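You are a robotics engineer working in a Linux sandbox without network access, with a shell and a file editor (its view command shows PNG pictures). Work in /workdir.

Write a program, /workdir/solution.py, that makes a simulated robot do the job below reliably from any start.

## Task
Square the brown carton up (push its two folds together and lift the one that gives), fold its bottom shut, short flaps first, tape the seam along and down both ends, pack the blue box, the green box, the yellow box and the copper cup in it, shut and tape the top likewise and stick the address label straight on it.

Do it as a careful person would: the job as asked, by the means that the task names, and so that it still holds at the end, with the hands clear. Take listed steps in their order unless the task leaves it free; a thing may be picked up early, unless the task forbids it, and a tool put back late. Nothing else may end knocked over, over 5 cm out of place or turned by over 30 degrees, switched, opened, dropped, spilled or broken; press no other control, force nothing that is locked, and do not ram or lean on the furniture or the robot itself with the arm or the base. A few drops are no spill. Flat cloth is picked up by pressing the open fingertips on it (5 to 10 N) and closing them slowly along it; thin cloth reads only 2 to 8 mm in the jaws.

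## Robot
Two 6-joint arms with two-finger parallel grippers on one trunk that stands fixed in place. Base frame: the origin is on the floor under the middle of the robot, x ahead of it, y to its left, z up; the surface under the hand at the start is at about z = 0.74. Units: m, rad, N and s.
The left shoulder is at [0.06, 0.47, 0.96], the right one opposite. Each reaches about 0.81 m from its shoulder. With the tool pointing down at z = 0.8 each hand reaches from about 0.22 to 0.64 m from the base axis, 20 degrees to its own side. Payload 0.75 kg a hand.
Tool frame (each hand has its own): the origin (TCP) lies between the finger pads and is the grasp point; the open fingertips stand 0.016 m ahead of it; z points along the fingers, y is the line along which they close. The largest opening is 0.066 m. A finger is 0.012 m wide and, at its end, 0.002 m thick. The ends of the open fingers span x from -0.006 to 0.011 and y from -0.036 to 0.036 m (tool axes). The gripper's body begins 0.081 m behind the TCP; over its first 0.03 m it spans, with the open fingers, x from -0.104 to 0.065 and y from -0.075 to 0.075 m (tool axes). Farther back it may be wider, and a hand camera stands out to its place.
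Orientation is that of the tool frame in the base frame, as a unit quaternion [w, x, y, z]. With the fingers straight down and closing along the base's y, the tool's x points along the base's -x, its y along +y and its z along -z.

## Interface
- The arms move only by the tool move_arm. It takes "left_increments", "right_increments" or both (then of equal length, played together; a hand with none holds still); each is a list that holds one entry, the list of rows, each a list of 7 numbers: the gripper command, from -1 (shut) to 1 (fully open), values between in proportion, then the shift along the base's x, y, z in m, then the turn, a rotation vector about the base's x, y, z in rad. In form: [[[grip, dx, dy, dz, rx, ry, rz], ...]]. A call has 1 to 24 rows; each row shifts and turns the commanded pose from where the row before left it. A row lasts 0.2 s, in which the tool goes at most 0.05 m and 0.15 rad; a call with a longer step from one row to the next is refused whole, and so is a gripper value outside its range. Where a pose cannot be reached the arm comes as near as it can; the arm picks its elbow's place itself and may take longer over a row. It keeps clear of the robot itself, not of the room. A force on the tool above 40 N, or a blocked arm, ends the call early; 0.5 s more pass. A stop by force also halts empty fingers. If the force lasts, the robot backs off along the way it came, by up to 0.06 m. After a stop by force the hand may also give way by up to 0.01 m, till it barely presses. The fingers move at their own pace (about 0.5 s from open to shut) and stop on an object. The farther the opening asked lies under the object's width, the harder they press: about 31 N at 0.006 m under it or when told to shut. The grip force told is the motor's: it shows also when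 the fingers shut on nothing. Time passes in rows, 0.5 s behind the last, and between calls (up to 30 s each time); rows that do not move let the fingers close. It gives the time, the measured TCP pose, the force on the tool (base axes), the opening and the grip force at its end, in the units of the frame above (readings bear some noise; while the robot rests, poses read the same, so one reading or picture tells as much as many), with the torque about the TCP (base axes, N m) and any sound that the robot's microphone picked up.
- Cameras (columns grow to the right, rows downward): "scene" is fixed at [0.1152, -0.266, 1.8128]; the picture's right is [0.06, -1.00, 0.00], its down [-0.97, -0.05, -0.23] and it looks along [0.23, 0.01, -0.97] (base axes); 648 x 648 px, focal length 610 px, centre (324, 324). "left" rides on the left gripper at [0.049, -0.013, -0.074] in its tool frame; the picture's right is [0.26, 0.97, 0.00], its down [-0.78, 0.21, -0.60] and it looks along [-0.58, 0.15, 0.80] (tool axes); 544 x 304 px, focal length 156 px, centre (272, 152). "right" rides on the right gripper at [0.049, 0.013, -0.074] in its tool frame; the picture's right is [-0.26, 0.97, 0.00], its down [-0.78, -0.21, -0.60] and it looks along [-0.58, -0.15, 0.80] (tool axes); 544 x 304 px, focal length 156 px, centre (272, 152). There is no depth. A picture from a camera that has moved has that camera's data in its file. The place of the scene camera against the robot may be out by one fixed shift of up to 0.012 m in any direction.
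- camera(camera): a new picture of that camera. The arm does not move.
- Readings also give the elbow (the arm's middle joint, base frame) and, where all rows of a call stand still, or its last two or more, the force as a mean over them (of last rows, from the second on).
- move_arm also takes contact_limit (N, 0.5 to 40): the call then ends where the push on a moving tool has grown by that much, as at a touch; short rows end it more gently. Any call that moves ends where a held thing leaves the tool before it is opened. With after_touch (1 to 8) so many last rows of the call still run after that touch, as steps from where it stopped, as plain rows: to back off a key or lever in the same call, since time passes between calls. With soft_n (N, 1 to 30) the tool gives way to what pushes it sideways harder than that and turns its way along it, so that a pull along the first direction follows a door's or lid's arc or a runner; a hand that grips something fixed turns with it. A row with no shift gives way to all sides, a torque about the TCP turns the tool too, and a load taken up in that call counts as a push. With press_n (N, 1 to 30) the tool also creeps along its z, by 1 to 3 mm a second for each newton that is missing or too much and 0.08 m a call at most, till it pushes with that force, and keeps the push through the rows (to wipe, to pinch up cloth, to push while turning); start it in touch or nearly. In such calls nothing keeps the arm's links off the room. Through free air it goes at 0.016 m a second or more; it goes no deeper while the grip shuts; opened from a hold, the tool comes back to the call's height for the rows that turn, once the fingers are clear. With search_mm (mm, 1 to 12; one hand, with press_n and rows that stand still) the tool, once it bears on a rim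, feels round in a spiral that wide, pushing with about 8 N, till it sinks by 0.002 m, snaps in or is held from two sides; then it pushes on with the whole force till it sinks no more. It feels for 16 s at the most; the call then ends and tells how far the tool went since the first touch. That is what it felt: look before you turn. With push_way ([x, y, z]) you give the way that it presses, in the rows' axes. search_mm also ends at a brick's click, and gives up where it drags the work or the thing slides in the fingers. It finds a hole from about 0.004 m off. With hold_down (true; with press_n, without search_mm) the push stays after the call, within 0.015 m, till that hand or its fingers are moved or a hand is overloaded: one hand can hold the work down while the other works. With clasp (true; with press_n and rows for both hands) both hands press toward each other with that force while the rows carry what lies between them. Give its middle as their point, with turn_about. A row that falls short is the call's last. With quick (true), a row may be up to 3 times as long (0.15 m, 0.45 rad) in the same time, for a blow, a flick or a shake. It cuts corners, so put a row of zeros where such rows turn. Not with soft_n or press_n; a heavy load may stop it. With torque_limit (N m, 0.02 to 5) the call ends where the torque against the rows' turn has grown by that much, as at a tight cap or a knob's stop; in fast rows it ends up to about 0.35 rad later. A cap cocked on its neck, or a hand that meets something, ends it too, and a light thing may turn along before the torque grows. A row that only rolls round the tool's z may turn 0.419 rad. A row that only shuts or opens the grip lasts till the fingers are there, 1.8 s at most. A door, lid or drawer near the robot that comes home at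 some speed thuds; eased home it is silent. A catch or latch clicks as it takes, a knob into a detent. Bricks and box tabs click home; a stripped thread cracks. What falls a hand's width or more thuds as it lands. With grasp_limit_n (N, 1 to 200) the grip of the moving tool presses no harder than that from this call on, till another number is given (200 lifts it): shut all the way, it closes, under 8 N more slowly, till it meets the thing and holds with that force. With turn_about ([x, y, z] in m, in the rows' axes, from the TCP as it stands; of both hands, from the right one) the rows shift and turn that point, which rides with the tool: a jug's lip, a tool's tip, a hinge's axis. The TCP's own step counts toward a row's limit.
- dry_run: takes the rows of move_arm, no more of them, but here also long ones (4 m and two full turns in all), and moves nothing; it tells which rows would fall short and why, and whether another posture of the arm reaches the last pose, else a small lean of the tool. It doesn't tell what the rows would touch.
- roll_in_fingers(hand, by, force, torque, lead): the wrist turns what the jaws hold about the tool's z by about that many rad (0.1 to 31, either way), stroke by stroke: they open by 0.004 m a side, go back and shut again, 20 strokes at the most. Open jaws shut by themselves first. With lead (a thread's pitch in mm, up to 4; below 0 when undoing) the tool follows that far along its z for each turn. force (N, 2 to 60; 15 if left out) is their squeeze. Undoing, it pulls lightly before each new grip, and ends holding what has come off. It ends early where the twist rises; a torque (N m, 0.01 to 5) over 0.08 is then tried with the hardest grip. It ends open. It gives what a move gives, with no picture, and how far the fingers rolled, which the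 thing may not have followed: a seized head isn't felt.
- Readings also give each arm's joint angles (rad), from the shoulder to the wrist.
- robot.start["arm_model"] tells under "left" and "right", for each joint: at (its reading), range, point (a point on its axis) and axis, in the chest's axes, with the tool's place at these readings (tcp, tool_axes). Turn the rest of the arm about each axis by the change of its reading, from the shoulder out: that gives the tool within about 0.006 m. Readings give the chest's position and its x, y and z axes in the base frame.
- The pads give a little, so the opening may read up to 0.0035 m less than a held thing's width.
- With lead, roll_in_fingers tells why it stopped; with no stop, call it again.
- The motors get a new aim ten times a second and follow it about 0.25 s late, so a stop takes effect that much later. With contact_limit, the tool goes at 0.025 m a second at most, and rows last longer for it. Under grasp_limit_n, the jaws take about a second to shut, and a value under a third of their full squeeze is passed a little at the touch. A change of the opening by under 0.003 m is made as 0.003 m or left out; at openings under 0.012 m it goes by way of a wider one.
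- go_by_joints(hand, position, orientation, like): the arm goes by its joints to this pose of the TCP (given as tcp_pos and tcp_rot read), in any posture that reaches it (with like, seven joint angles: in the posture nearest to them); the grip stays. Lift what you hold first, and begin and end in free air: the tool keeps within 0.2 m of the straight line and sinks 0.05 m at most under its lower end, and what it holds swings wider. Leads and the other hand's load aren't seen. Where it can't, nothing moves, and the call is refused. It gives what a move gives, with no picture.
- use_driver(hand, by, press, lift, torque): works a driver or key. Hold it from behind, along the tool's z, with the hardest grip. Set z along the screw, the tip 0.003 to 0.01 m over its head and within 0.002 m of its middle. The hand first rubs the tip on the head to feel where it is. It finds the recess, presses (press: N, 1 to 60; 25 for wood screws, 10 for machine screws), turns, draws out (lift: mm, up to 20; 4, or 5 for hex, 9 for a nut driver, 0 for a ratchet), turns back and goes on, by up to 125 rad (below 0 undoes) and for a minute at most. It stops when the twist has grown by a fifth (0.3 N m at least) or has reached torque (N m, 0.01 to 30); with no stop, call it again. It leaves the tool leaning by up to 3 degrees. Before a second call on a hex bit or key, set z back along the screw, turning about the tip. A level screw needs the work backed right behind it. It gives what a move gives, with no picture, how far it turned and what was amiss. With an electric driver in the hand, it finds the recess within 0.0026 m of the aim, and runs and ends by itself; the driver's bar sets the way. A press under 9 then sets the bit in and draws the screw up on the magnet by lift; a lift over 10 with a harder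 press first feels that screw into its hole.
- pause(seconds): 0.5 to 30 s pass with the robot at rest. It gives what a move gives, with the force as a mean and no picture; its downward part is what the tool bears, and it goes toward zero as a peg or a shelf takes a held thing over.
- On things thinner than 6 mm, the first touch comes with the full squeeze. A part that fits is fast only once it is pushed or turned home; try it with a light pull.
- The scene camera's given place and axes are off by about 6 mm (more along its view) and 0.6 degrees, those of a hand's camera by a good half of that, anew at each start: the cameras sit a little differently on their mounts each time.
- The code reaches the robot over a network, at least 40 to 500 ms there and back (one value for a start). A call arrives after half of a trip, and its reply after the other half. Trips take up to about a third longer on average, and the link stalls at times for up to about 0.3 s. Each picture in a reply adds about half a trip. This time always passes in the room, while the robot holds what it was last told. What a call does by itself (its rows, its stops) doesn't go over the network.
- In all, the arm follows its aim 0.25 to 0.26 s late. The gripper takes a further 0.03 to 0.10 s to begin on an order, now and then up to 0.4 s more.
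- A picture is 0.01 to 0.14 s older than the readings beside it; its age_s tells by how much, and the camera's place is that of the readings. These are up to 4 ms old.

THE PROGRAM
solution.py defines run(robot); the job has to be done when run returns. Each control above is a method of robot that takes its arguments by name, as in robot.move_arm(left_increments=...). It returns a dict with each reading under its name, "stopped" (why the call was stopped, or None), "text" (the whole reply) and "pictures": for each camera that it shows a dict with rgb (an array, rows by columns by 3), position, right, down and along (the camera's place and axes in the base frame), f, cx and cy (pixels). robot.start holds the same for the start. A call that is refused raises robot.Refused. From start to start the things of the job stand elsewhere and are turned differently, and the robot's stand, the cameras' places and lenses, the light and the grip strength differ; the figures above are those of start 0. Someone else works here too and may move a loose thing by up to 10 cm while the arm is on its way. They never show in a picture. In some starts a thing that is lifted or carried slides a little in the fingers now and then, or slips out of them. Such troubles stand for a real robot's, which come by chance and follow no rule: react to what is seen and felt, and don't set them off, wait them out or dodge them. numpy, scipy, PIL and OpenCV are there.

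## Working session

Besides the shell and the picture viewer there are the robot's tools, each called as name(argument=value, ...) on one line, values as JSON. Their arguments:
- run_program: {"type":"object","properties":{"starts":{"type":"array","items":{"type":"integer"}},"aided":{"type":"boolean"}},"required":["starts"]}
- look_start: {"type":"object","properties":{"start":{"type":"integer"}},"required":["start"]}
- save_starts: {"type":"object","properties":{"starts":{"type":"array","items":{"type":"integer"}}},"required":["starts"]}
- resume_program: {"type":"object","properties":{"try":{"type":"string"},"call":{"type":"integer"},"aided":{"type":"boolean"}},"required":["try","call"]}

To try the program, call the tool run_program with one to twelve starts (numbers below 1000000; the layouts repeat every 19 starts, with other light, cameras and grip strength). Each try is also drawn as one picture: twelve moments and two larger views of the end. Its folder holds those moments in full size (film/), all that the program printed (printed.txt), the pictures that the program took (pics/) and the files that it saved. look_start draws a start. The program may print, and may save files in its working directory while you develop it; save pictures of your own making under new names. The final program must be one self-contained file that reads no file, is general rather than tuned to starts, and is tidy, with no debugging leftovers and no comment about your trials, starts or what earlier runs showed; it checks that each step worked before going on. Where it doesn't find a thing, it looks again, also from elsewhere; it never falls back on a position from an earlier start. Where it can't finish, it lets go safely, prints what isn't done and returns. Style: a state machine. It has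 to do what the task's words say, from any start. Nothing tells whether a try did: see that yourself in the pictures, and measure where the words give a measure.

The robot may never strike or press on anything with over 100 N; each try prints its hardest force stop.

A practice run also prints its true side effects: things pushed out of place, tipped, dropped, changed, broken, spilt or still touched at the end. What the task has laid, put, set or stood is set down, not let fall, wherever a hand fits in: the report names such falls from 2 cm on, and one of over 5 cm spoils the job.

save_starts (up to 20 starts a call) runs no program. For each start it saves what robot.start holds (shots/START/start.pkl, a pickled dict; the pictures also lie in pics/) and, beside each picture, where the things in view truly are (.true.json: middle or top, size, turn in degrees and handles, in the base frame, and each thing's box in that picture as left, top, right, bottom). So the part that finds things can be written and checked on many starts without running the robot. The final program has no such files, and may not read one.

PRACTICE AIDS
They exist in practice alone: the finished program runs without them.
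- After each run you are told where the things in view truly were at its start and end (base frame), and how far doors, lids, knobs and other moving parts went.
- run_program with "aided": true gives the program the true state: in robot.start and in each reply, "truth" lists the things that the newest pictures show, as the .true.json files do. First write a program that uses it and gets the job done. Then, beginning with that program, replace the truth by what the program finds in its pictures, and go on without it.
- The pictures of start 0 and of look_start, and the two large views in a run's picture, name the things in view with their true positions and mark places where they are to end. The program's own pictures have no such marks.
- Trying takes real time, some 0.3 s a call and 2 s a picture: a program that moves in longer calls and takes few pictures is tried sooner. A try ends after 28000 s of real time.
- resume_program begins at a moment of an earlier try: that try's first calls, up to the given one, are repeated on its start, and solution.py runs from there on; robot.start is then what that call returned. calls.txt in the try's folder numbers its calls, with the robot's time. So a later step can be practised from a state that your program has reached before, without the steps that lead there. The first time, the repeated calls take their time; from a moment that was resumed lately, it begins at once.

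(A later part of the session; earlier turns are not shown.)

```bash
cd /workdir; cat dev/h.py
```

```text
from job import *
import job as J, pickle, time
from PIL import Image
np.set_printoptions(precision=4,suppress=True,linewidth=200)
LOG=open('log.txt','w')
def log(*a): print(*a,file=LOG,flush=True)
def mm(v): return ','.join(f'{x*1000:.0f}' for x in np.ravel(v))
def ff(v): return ','.join(f'{x:.0f}' for x in v)
class Spy:
    def __init__(s,robot,n=0): s.r=robot; s.n=n; s.truth={}; s.start=robot.start; s.Refused=robot.Refused; s.take(robot.start)
    def take(s,r):
        for t in r.get('truth') or []: s.truth[t['name']]=t
    def __getattr__(s,name):
        def f(**k):
            s.n+=1; r=getattr(s.r,name)(**k); s.take(r); s.last=r
            if r.get('stopped') or 'out of reach' in r['text']: log('  !',s.n,name,(r.get('stopped') or '')[:90],[l[:170] for l in r['text'].split('\n') if 'out of reach' in l])
            if 'heard' in r['text']: log('   ',s.n,[l for l in r['text'].split('\n') if 'heard' in l])
            return r
        return f
def shot(b,name=None,cam='scene'):
    b.robot.truth={k:v for k,v in b.robot.truth.items() if not k.startswith('brown')}
    r=b.call('camera',camera=cam); P=r['pictures'][cam]
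    if name: Image.fromarray(P['rgb']).save(f'p_{name}.png'); pickle.dump(dict(P=P,truth=r.get('truth'),q={a.side:a.read_joints for a in b.arms},w={a.side:a.width for a in b.arms}),open(f'p_{name}.pkl','wb'))
    return P
def cent(b,tag=''):
    log(b.robot.n,tag,' '.join(f"{''.join(w[0] if w!='back' else 'k' for w in n.split()[2:]) or 'c'}({mm(t['centre'])})"+(f"={t['now']:.0f}" if 'now' in t else f"y{t['yaw']:.0f}t{t['tilt']}") for n,t in sorted(b.robot.truth.items()) if 'carton' in n and 'centre' in t))
def things(b,tag=''):
    log(b.robot.n,tag,' '.join(f"{n.split()[0]}({mm(t['centre'])})y{t['yaw']:.0f}t{t['tilt']}" for n,t in sorted(b.robot.truth.items()) if n.split()[0] in('blue','green','yellow','copper','address')))
def st(b,a,tag=''): log(b.robot.n,tag,a.side[0],'p',mm(a.pose[:3,3]),'e',mm(a.pose[:3,3]-a.aim[:3,3]),'lead',mm(a.lead[:3]),'F',ff(a.force),'w',mm([a.width]))
def ck(b,name,**extra):
    r=b.robot; b.robot=None; pickle.dump((b,r.n,r.truth,extra),open(f'ck_{name}.pkl','wb')); b.robot=r; log('CK',name,r.n)
def load(robot,f):
    b,n,truth,extra=pickle.load(open('/workdir/runs/'+f,'rb')); b.robot=Spy(robot,n); b.robot.truth=truth; return b,extra
def tbox(b,*names):
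    return [(planar(*t['centre'][:2],rad(t['yaw']),t['centre'][2]),np.array(t['size'])/2) for n,t in b.robot.truth.items() if n in names]
ITEMS=('blue box','green box','yellow box','copper cup')
def true_carton(b,T):
    """shift/turn the expected pose T onto the truth (front wall or other walls)"""
    Tt=b.robot.truth; W={k:vec(*Tt['brown carton '+k+' wall']['centre']) for k in('left','right','back') if 'brown carton '+k+' wall' in Tt}
    if 'brown carton' in Tt: W['front']=vec(*Tt['brown carton']['centre']); yaw=rad(Tt['brown carton']['yaw'])
    else: yaw=bearing(W['right']-W['left'])
    T=planar(0,0,wrap(yaw-bearing(T[:3,0]),math.pi),0)@T; out=[]
    for k,c in W.items():
        offs=[s*T[:3,0]*.112 for s in(1,-1)] if k in('left','right') else [s*T[:3,1]*.0765 for s in(1,-1)]
        out.append([c-o for o in offs])
    best=min(itertools.product(*out),key=lambda cs:np.std(cs,0).sum()); T[:3,3]=np.mean(best,0); return T
def trace(b,fn):
    """call fn after every Body.move"""
    m=Body.move
    def move(s,*a,**k):
        r=m(s,*a,**k); fn(); return r
    Body.move=move; return lambda:setattr(Body,'move',m)
FURNITURE=[ROBOT_PLATE]
def terr(w):
    Tt=w.body.robot.truth; out=[]
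    for t in w.known():
        n={'carton':'brown carton','tape gun':'red tape gun'}.get(t.name,t.name)
        if n not in Tt: continue
        T=t.T@t.wall(True,-1) if t is w.carton else t.T@pose(X*.0965) if n=='leaflet' else t.T
        out.append(f"{t.name[:4]}({mm(T[:2,3]-Tt[n]['centre'][:2])};{deg(wrap(bearing(t.T[:3,0])-rad(Tt[n]['yaw']+(90 if n in('label feeder','leaflet') else 0)),math.pi)):.0f})")
    return ' '.join(out)
def save(w,name,**extra):
    b=w.body; r=b.robot; b.robot=None; pickle.dump((w,r.n,r.truth,extra),open(f'ck_{name}.pkl','wb')); b.robot=r; log('CK',name,r.n)
def restore(robot,f):
    w,n,truth,extra=pickle.load(open('/workdir/runs/'+f,'rb')); w.body.robot=Spy(robot,n); w.body.robot.truth=truth; return w,extra
def overlay(w,view,name,things=None,scale=2):
    from v import draw
    Image.fromarray(draw(view,things or w.known(),scale)).save(f'p_{name}.png')

import traceback
def jsave(j,name,state):
    b=j.body; r=b.robot; b.robot=None; pickle.dump((j,r.n,r.truth,state),open(f'ck_{name}.pkl','wb')); b.robot=r
def jload(robot,run,n):
    import glob
    j,n,truth,state=pickle.load(open(glob.glob(f'/workdir/runs/{run}*/ck_{n}.pkl')[0],'rb')); j.body.robot=Spy(robot,n); j.body.robot.truth=truth; return j,state
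def status(j):
    w=j.bench; C=w.carton; Tt=j.body.robot.truth
    if C.T is None: return ''
    a=[t['now'] for n,t in Tt.items() if n.startswith('brown') and n.endswith('wall') and 'now' in t]
    fl=lambda d:','.join(f'{deg(v):.0f}' for v in d.values())
    tf=' '.join(''.join(x[0] if x!='back' else 'k' for x in n.split()[2:4])+f"{t['now']:.0f}" for n,t in sorted(Tt.items()) if n.startswith('brown') and n.endswith('flap') and abs(t.get('now',0))>4)
    return f"C({mm(C.T[:2,3])}) y{deg(bearing(C.T[:3,0])):.0f} r{deg(math.atan2(C.T[2,1],C.T[2,2])):.0f} a{deg(C.angle):.0f}/{a and round(a[0])} s{fl(C.short)} l{fl(C.long)} [{tf}] err {terr(w).split()[0]}"
def drive(j,state,until,limit=14,setbacks=3,pics=False):
    w=j.bench; ref=Bench.refresh
    def refresh(s,*a,**k):
        try: v=ref(s,*a,**k)
        finally: log('   ',j.body.robot.n,'seen',status(j))
        if pics: overlay(w,v,str(j.body.robot.n))
        return v
    Bench.refresh=refresh
    for k in range(limit):
        n=j.body.robot.n; jsave(j,n,state)
        if state in until or not state: break
        log(n,state); t0=time.process_time()
        try: state=getattr(j,state)()
        except Setback as e:
            log('  SETBACK',j.body.robot.n,e,[f.name for f in traceback.extract_tb(e.__traceback__)][1:]); shot(j.body,f'sb{j.body.robot.n}'); setbacks-=1
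            if setbacks<=0: break
            try: j.recover()
            except Setback as e: log('  recover failed',e)
        except Exception: log(traceback.format_exc()[-900:]); break
    n=j.body.robot.n; jsave(j,n,state); log(n,'END',state,terr(w)); Bench.refresh=ref
def walls(b,tag=''):
    T=b.robot.truth; out=[]
    for n,k in(('brown carton','f'),('brown carton left wall','l'),('brown carton right wall','r'),('brown carton back wall','k')):
        if n in T: out.append(f"{k}({mm(T[n]['centre'])})"+(f"={T[n]['now']:.0f}" if 'now' in T[n] else f"y{T[n]['yaw']:.0f}t{T[n]['tilt']}"))
    log(b.robot.n,tag,' '.join(out))
```

```bash
cd /workdir; cat src/00_head.py src/10_geometry.py src/20_arm.py src/30_body.py
```

```text
"""Sets up a flat carton, tapes its bottom, packs it, tapes its top and labels it."""
import copy
import itertools
import math
import re
from collections import namedtuple

import cv2
import numpy as np
from scipy.spatial import ConvexHull
from scipy.spatial.transform import Rotation
# ---------------------------------------------------------------- geometry

X, Y, Z = np.eye(3)
TABLE = 0.74
rad, deg = np.radians, np.degrees


def vec(*values):
    return np.array(values, float)


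def unit(v):
    return v / np.linalg.norm(v, axis=-1, keepdims=True)


def flat(v):
    return v * vec(1, 1, 0)


def heading(angle):
    return vec(math.cos(angle), math.sin(angle), 0)


def bearing(v):
    return math.atan2(v[1], v[0])


def wrap(angle, period=2 * math.pi):
    return (angle + period / 2) % period - period / 2


def turn(rotvec):
    return Rotation.from_rotvec(rotvec).as_matrix()


def turn_of(R):
    return Rotation.from_matrix(R).as_rotvec()


def pose(p=(0, 0, 0), R=np.eye(3)):
    T = np.eye(4)
    T[:3, :3], T[:3, 3] = R, p
    return T


def planar(x, y, yaw, z=TABLE):
    return pose((x, y, z), turn(Z * yaw))


def moved(T, shift):
    return pose(T[:3, 3] + shift, T[:3, :3])


def swung(T, point, rotvec):
    """The pose T turned about a point."""
    R = turn(rotvec)
    return pose(point + R @ (T[:3, 3] - point), R @ T[:3, :3])


def apply(T, points):
    return np.asarray(points) @ T[:3, :3].T + T[:3, 3]


def axes(z, x=None, y=None):
    """Orientation with this z axis and its x (or y) axis as near as can be to the given one."""
    z = unit(z)
    x = unit(np.cross(y, z) if x is None else x - z * (x @ z))
    return np.column_stack([x, np.cross(z, x), z])


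def leaning(direction, tilt):
    """Tool that points down and, by tilt, along a level direction, its fingers closing level."""
    s, c = math.sin(tilt), math.cos(tilt)
    return axes(direction * s - Z * c, x=-direction * c - Z * s)


def tips_at(point, R):
    """Tool pose that has the middle between its fingertips at the point."""
    return pose(point - R @ FINGERTIP, R)


def between(A, B, count):
    """count poses in even steps from A (left out) to B."""
    part = np.arange(1, count + 1)[:, None] / count
    out = np.tile(np.eye(4), (count, 1, 1))
    out[:, :3, :3] = turn(part * turn_of(B[:3, :3] @ A[:3, :3].T)) @ A[:3, :3]
    out[:, :3, 3] = A[:3, 3] + part * (B[:3, 3] - A[:3, 3])
    return out


def steps(A, B, pace, spin):
    """How many steps of at most pace (m) and spin (rad) lead from A to B."""
    shift = np.linalg.norm(B[:3, 3] - A[:3, 3])
    angle = math.acos(np.clip((np.sum(A[:3, :3] * B[:3, :3]) - 1) / 2, -1, 1))
    return max(1, math.ceil(max(shift / pace, angle / spin) - 1e-6))


def densify(path, pace=0.025, spin=0.15):
    return np.concatenate([[path[0]]] + [between(A, B, steps(A, B, pace, spin)) for A, B in zip(path, path[1:])])


class Solids:
    """Boxes, each a (pose, half sizes), that distances are measured to."""

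    def __init__(self, boxes):
        self.boxes = list(boxes)

    def __add__(self, boxes):
        return Solids(self.boxes + list(boxes))

    def distance(self, points):
        nearest = np.full(points.shape[:-1], 1.0)
        for T, half in self.boxes:
            out = np.abs((points - T[:3, 3]) @ T[:3, :3]) - half
            gap = np.sqrt((np.maximum(out, 0) ** 2).sum(-1)) + np.minimum(out.max(-1), 0)
            nearest = np.minimum(nearest, gap)
        return nearest

    def gap(self, boxes):
        """Least distance to other boxes, judged by points all through them."""
        points = [apply(T, list(itertools.product(*(np.linspace(-h, h, 2 + int(h / 0.012)) for h in half)))) for T, half in boxes]
        return self.distance(np.concatenate(points)).min()


def placed(T, boxes):
    return [(T @ B, half) for B, half in boxes]
# ---------------------------------------------------------------- arms

SIDES = ("left", "right")
FINGERTIP = vec(0.003, 0, 0.016)
FULL_OPENING = 0.066
JOINT_LOW = vec(-3.054, -1.815, 0.035, -3.054, -1.8326, -3.054)
JOINT_HIGH = vec(3.054, 1.2217, 3.1067, 3.054, 2.199, 3.054)
ELBOW, FOREARM, HAND_LENGTH = vec(0.0596, 0, 0.3), 0.3, 0.2
UPPER_ARM, ELBOW_SET = math.hypot(ELBOW[0], ELBOW[2]), math.atan2(ELBOW[0], ELBOW[2])

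# The hand as balls (x, y, z, radius) in the tool frame; a finger's y counts from its pad.
FINGER_BALLS = np.array([
    (0, .002, .013, .003), (.007, .002, .013, .003), (-.002, .005, 0, .005), (.009, .005, 0, .005),
    (-.008, .011, -.02, .008), (.012, .011, -.02, .008), (-.014, .017, -.045, .011), (.017, .017, -.045, .011),
    (-.009, .017, -.065, .011), (.009, .017, -.065, .011)])
BODY_BALLS = np.array(
    [(x, y, -.086, .013) for x in (-.009, .009) for y in (-.064, -.042, -.02, 0, .02, .042, .064)]
    + [(.025, y, -.097, .006) for y in (-.07, -.035, .035, .07)]
    + [(-.1, y, -.111, .014) for y in (-.01, .01)] + [(-.079, y, -.122, .015) for y in (-.01, .01)]
    + [(-.012, 0, -.115, .026), (-.05, 0, -.124, .014), (0, 0, -.15, .033), (0, 0, -.19, .035)])
FINGER_COUNT = 2 * len(FINGER_BALLS)
NO_LOAD = np.zeros((0, 4))
Choice = namedtuple("Choice", "score index poses joints")


def best_of(choices):
    return max(filter(None, choices), key=lambda choice: choice.score, default=None)


def least_score(choices):
    return min(choice.score if choice else -np.inf for choice in choices)


def about(axis, angles):
    """Rotations about the y (1) or z (2) axis."""
    R = np.zeros(np.shape(angles) + (3, 3))
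    i, j = (axis + 1) % 3, (axis + 2) % 3
    R[..., axis, axis] = 1
    R[..., i, i] = R[..., j, j] = np.cos(angles)
    R[..., j, i] = np.sin(angles)
    R[..., i, j] = -np.sin(angles)
    return R


class Arm:
    """Kinematics, shape and command state of one arm. Poses are true ones, unless they are called read or told."""

    def __init__(self, side):
        self.side = side
        self.sign = 1 if side == "right" else -1
        self.base = self.read_base = pose((0.06, -0.47 * self.sign, 0.96))
        self.offsets = np.zeros(6)
        self.opening = FULL_OPENING
        self.load = NO_LOAD
        self.read_joints = self.read_pose = self.told = self.aim = None
        self.lead = np.zeros(6)
        self.width = self.force = self.moment = None

    @property
    def shoulder(self):
        return self.base[:3, 3]

    def chain(self, q):
        """Tool pose and elbow for joint angles (..., 6)."""
        q = np.asarray(q)
        upper = self.base[:3, :3] @ about(2, self.sign * q[..., 0]) @ about(1, q[..., 1])
        fore = upper @ about(1, q[..., 2])
        elbow = self.shoulder + upper @ ELBOW
        T = np.zeros(q.shape[:-1] + (4, 4))
        T[..., :3, :3] = fore @ about(2, self.sign * q[..., 3]) @ about(1, q[..., 4]) @ about(2, self.sign * q[..., 5])
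        T[..., :3, 3] = elbow + FOREARM * fore[..., 2] + HAND_LENGTH * T[..., :3, 2]
        T[..., 3, 3] = 1
        return T, elbow

    def forward(self, q):
        return self.chain(q)[0]

    def reading(self, read_joints):
        """The tool pose as the robot reckons it."""
        return self.read_base @ np.linalg.inv(self.base) @ self.forward(read_joints)

    def inverse(self, T, flipped):
        """Joint angles for poses (..., 4, 4) with the wrist bent one way or the other, and the reach to spare."""
        T = np.linalg.inv(self.base) @ T
        wrist = T[..., :3, 3] - HAND_LENGTH * T[..., :3, 2]
        reach = np.linalg.norm(wrist, axis=-1)
        bend = np.arccos(np.clip((reach ** 2 - UPPER_ARM ** 2 - FOREARM ** 2) / (2 * UPPER_ARM * FOREARM), -1, 1))
        swing = np.arctan2(wrist[..., 1], wrist[..., 0])
        pitch = (np.arctan2(np.hypot(wrist[..., 0], wrist[..., 1]), wrist[..., 2]) - ELBOW_SET
                 - np.arctan2(FOREARM * np.sin(bend), UPPER_ARM + FOREARM * np.cos(bend)))
        M = np.swapaxes(about(2, swing) @ about(1, pitch + bend + ELBOW_SET), -1, -2) @ T[..., :3, :3]
        s = -1 if flipped else 1
        q = np.stack([self.sign * swing, pitch, bend + ELBOW_SET,
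                      self.sign * np.arctan2(s * M[..., 1, 2], s * M[..., 0, 2]),
                      s * np.arccos(np.clip(M[..., 2, 2], -1, 1)),
                      self.sign * np.arctan2(s * M[..., 2, 1], -s * M[..., 2, 0])], -1)
        return q, UPPER_ARM + FOREARM - reach

    def follow(self, poses, flipped):
        """Joint paths for pose paths (..., n, 4, 4), and how much room (rad) each keeps to the arm's limits."""
        q, spare = self.inverse(poses, flipped)
        q = np.unwrap(q, axis=-2)
        read = q - self.offsets
        room = np.minimum(np.minimum(read - JOINT_LOW, JOINT_HIGH - read).min(-1), np.abs(read[..., 4]) - 0.15)
        return q, np.minimum(room, np.minimum(spare - 0.012, 0.45 - spare) * 10).min(-1)

    @property
    def joints(self):
        return self.read_joints + self.offsets

    @property
    def flipped(self):
        return self.read_joints[4] < 0

    def true_pose(self, read_joints, read_pose):
        return self.forward(read_joints + self.offsets) @ np.linalg.inv(self.reading(read_joints)) @ read_pose

    @property
    def pose(self):
        return self.true_pose(self.read_joints, self.read_pose)

    @property
    def tip(self):
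        return apply(self.pose, FINGERTIP)

    def as_read(self, poses):
        """The poses to tell the robot so that the tool truly gets to these."""
        q, _ = self.inverse(poses, self.flipped)
        return self.reading(q - self.offsets) @ np.linalg.inv(self.forward(q)) @ poses

    def hand_balls(self, opening=None):
        half = (self.opening if opening is None else opening) / 2
        finger = FINGER_BALLS + vec(0, half, 0, 0)
        camera = [(.052, .013 * self.sign, -.082, .013), (.032, .008 * self.sign, -.085, .006)]
        return np.vstack([finger, finger * vec(1, -1, 1, 1), BODY_BALLS, camera])

    def balls(self, q, opening=None, load=NO_LOAD):
        """Centres (..., n, 3) and radii (n) of the balls that make up hand, load and links; the fingers come first."""
        T, elbow = self.chain(q)
        hand = np.vstack([self.hand_balls(opening), load])
        centres = hand[:, :3] @ np.swapaxes(T[..., :3, :3], -1, -2) + T[..., None, :3, 3]
        wrist = T[..., :3, 3] - HAND_LENGTH * T[..., :3, 2]
        links = [wrist + (elbow - wrist) * part for part in np.linspace(0.1, 1, 7)]
        links += [elbow + (self.shoulder - elbow) * part for part in (0.25, 0.5)]
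        radii = np.concatenate([hand[:, 3], np.linspace(0.036, 0.055, 7), [0.06, 0.06]])
        return np.concatenate([centres, np.stack(links, -2)], -2), radii

    def clearance(self, q, solids, opening=None, load=NO_LOAD):
        """Least distance between the arm at joint angles (..., 6) and the solids or the table; fingers may come closer."""
        centres, radii = self.balls(q, opening, load)
        height = centres[..., 2] - TABLE
        height[..., :FINGER_COUNT] += 0.012
        return (np.minimum(solids.distance(centres), height) - radii).min(-1)

    def boxes(self, q=None, load=None):
        """Boxes round the hand and its links, for the other arm to keep clear of."""
        T, elbow = self.chain(self.joints if q is None else q)
        wrist = T[:3, 3] - HAND_LENGTH * T[:3, 2]
        half = self.opening / 2
        parts = [(pose((.003, 0, -.003)), (.013, half + .012, .019)), (pose((0, 0, -.048)), (.027, half + .027, .027)),
                 (pose((.005, 0, -.086)), (.026, .075, .014)), (pose((.045, .013 * self.sign, -.082)), (.02, .012, .012)),
                 (pose((-.07, 0, -.117)), (.045, .022, .022)), (pose((0, 0, -.16)), (.033, .033, .06))]
        parts += [(pose(ball[:3]), 0.8 * ball[3] * np.ones(3)) for ball in (self.load if load is None else load)]
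        links = [(pose((a + b) / 2, axes(b - a, x=Z + 0.01 * X)), (.04, .05, np.linalg.norm(b - a) / 2 + .02))
                 for a, b in ((wrist, elbow), (elbow, self.shoulder))]
        return placed(T, parts) + links

    def rate(self, paths, solids, opening=None, ways=(False, True), load=NO_LOAD):
        """For pose paths (m, n, 4, 4): scores up to 1 by room in the joints and clearance, and the joint paths."""
        scores, joints = np.full(len(paths), -np.inf), np.zeros(paths.shape[:2] + (6,))
        turned = np.arccos(np.clip(((paths[:, 1:, :3, :3] * paths[:, :-1, :3, :3]).sum((2, 3)) - 1) / 2, -1, 1))
        for flipped in ways:
            q, room = self.follow(paths, flipped)
            smooth = (np.abs(np.diff(q, axis=1)).max(2) - turned).max(1, initial=0) < 0.6
            able = np.flatnonzero((room > 0.08) & smooth)
            gap = self.clearance(q[able], solids, opening, load).min(1)
            score = np.where(gap > 0.004, np.minimum(np.minimum(room[able] / 0.3, gap / 0.018), 1), -np.inf)
            better = score > scores[able]
            scores[able[better]], joints[able[better]] = score[better], q[able[better]]
        return scores, joints

    def choose(self, paths, costs, solids, opening=None, ways=(False, True), load=NO_LOAD):
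        """The path with the best score less cost; None if none will do."""
        paths = np.array(paths)
        scores, joints = self.rate(paths, solids, opening, ways, load)
        i = np.argmax(scores - costs)
        return Choice((scores - costs)[i], i, paths[i], joints[i]) if np.isfinite((scores - costs)[i]) else None

    def hand_gap(self, poses, solids, opening=None):
        """Least distance between the solids and the hand, its fingers' ends left out, at poses (..., 4, 4)."""
        hand = self.hand_balls(opening)
        hand = hand[hand[:, 2] < -0.03]
        centres = hand[:, :3] @ np.swapaxes(poses[..., :3, :3], -1, -2) + poses[..., None, :3, 3]
        return (solids.distance(centres) - hand[:, 3]).min(-1)

    def route(self, goal, solids):
        """Joint waypoints from here to the goal that keep clear of the solids, or None."""
        start = self.joints
        ends = np.minimum(self.clearance(np.array([start, goal]), solids, load=self.load) - 0.002, 0.025)

        def free(a, b):
            q = np.linspace(a, b, 2 + int(np.abs(b - a).max() / 0.04))
            away = [np.linalg.norm(self.forward(q)[:, :3, 3] - self.forward(end)[:3, 3], axis=1) for end in (start, goal)]
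            need = np.minimum(np.minimum(ends[0] + 0.15 * away[0], ends[1] + 0.15 * away[1]), 0.025)
            return (self.clearance(q, solids, load=self.load) >= need).all()

        def raised(q, height):
            return q - vec(0, height / 0.45, 0, 0, 0, 0)

        options = [[goal]] + [[raised(start, a), raised(goal, b), goal]
                              for a, b in ((.08, .08), (.2, .08), (.08, .2), (.2, .2), (.35, .35))]
        chance = np.random.default_rng(0)
        for _ in range(150):
            one, two = (raised(start + (goal - start) * part, chance.uniform(0, 0.3)) + chance.normal(0, 0.25, 6)
                        for part in (chance.uniform(0, 0.4), chance.uniform(0.6, 1)))
            options.append([one, two, goal])
        for option in options:
            option = [np.clip(q, JOINT_LOW + 0.12, JOINT_HIGH - 0.12) for q in option[:-1]] + [goal]
            if all(free(a, b) for a, b in zip([start] + option, option)):
                return option
        return None
# ---------------------------------------------------------------- motion


class Setback(Exception):
    """A step did not go as planned; the state machine looks again and retries."""


class Body:
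    """Moves the two arms and corrects for their sag by the readings."""

    def __init__(self, robot):
        self.robot = robot
        self.left, self.right = Arm("left"), Arm("right")
        self.arms = (self.left, self.right)
        self.heard = []
        self.note(robot.start)
        self.rebase(*self.arms)

    def note(self, reply):
        for arm in self.arms:
            if arm.side + "_tcp_pos" not in reply:
                continue
            w, x, y, z = reply[arm.side + "_tcp_rot"]
            arm.read_pose = pose(reply[arm.side + "_tcp_pos"], Rotation.from_quat([x, y, z, w]).as_matrix())
            arm.read_joints = np.delete(np.array(reply[arm.side + "_joint angles"], float), 2)
            arm.width = reply[arm.side + "_grip_width"]
            arm.force = np.array(reply[arm.side + "_wrist_force"])
            arm.moment = np.array(reply[arm.side + "_moment"])
        for line in reply.get("text", "").splitlines():
            if line.startswith("heard"):
                self.heard += re.findall(r"\w+", line)[1:]

    def call(self, control, **arguments):
        reply = getattr(self.robot, control)(**arguments)
        self.note(reply)
        return reply

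    def other(self, arm):
        return self.right if arm is self.left else self.left

    @staticmethod
    def rebase(*arms):
        """Take the measured pose as the one that was asked for."""
        for arm in arms:
            arm.told, arm.aim, arm.lead = arm.read_pose, arm.pose, np.zeros(6)

    @staticmethod
    def row(arm, shift=np.zeros(3), spin=np.zeros(3)):
        return [float(value) for value in (2 * arm.opening / FULL_OPENING - 1, *shift, *spin)]

    def play(self, tracks, **options):
        """Lead the arms through equally many poses each. False if the robot ended it early."""
        rows = {}
        for arm, poses in tracks.items():
            told = arm.as_read(poses)
            told[:, :3, 3] += arm.lead[:3]
            told[:, :3, :3] = turn(arm.lead[3:]) @ told[:, :3, :3]
            before = np.concatenate([[arm.told], told[:-1]])
            rows[arm] = np.hstack([told[:, :3, 3] - before[:, :3, 3],
                                   turn_of(told[:, :3, :3] @ np.swapaxes(before[:, :3, :3], 1, 2))])
            arm.told, arm.aim = told[-1], poses[-1]
        parts = np.ceil(np.max([np.maximum(np.linalg.norm(r[:, :3], axis=1) / 0.048, np.linalg.norm(r[:, 3:], axis=1) / 0.145)
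                                for r in rows.values()], 0) + 1e-9).astype(int)
        rows = {arm: np.repeat(r / parts[:, None], parts, 0) for arm, r in rows.items()}
        for first in range(0, parts.sum(), 24):
            reply = self.call("move_arm", **options, **{
                arm.side + "_increments": [[self.row(arm, r[:3], r[3:]) for r in all_rows[first:first + 24]]]
                for arm, all_rows in rows.items()})
            if reply["stopped"] or "out of reach" in reply["text"]:
                self.rebase(*tracks)
                return False
        return True

    def move(self, goals, pace=0.02, spin=0.1, fix=0, within=0.001, loose=None, **options):
        """Move arms together through their waypoints, then correct them up to fix times, but not along loose."""
        paths = {arm: [arm.aim] + (list(goal) if isinstance(goal, list) else [goal]) for arm, goal in goals.items()}
        legs = range(len(next(iter(paths.values()))) - 1)
        counts = [max(steps(path[i], path[i + 1], pace, spin) for path in paths.values()) for i in legs]
        tracks = {arm: np.concatenate([between(path[i], path[i + 1], counts[i]) for i in legs])
                  for arm, path in paths.items()}
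        if not self.play(tracks, **options):
            return False
        for _ in range(fix):
            off = []
            for arm in goals:
                shift, angle = arm.aim[:3, 3] - arm.pose[:3, 3], turn_of(arm.aim[:3, :3] @ arm.pose[:3, :3].T)
                if loose is not None:
                    shift -= loose * (shift @ loose)
                if np.linalg.norm(shift) > within or np.linalg.norm(angle) > 0.02:
                    arm.lead = arm.lead + np.r_[shift, angle * (np.linalg.norm(angle) > 0.012)]
                    arm.lead[:3] *= min(1, 0.045 / np.linalg.norm(arm.lead[:3]).clip(1e-9))
                    off.append(arm)
            if off and not self.play({arm: arm.aim[None] for arm in off}):
                return False
        return True

    def go(self, goals, **options):
        """A move that has to run to its end."""
        if not self.move(goals, **options):
            raise Setback("a move was stopped")

    def shift(self, shifts, **options):
        return self.move({arm: moved(arm.aim, shift) for arm, shift in shifts.items()}, **options)

    def grip(self, arm, opening, **options):
        arm.opening = opening
        self.play({arm: np.tile(arm.aim, (3, 1, 1))}, **options)

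    def press(self, arm, way, force, goals=(), wait=4, pace=0.003, **options):
        """Push along way with a steady force, for wait rows at rest and then on, across way, through the goals."""
        goals = [moved(goal, way * ((arm.aim - goal)[:3, 3] @ way)) for goal in goals]
        poses = np.concatenate([np.tile(arm.aim, (wait, 1, 1)), densify([arm.aim, *goals], pace, 0.04)[1:]])
        done = self.play({arm: poses}, press_n=force, push_way=[float(value) for value in way], **options)
        self.rebase(arm)
        return done

    def reach(self, arm, choice, opening, solids):
        """Go through free air to the first pose of a chosen path."""
        self.grip(arm, opening)
        self.travel(arm, choice.joints[0], solids)
        self.go({arm: choice.poses[0]}, fix=1, within=0.003)

    def travel(self, arm, goal, solids, gently=False):
        """Go through free air to the joint angles goal. Gently, the wrist has to stay bent the same way."""
        route = arm.route(goal, solids + self.other(arm).boxes())
        if route is None:
            raise Setback(f"no free way for the {arm.side} arm")
        for a, b in zip([arm.joints] + route, route):
            if gently:
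                self.go({arm: list(arm.forward(np.linspace(a, b, 2 + int(np.abs(b - a).max() / 0.07))[1:]))}, pace=0.03)
                continue
            tool = arm.forward(np.linspace(a, b, 9))[:, :3, 3]
            bow = np.linalg.norm(tool - np.linspace(tool[0], tool[-1], 9), axis=1).max()
            for q in np.linspace(a, b, 2 + int(math.sqrt(bow / 0.02)))[1:]:
                self.go_by_joints(arm, q)

    def go_by_joints(self, arm, q):
        read = q - arm.offsets
        T = arm.reading(read)
        try:
            reply = self.call("go_by_joints", hand=arm.side, position=T[:3, 3].tolist(),
                              orientation=np.roll(Rotation.from_matrix(T[:3, :3]).as_quat(), 1).tolist(),
                              like=np.insert(read, 2, 0).tolist())
        except self.robot.Refused as refusal:
            raise Setback(f"the {arm.side} arm refused a move: {refusal}")
        arm.told, arm.aim, arm.lead = T, arm.forward(q), np.zeros(6)
        if reply["stopped"]:
            self.rebase(arm)
            raise Setback(f"the {arm.side} arm was stopped on its way")
```

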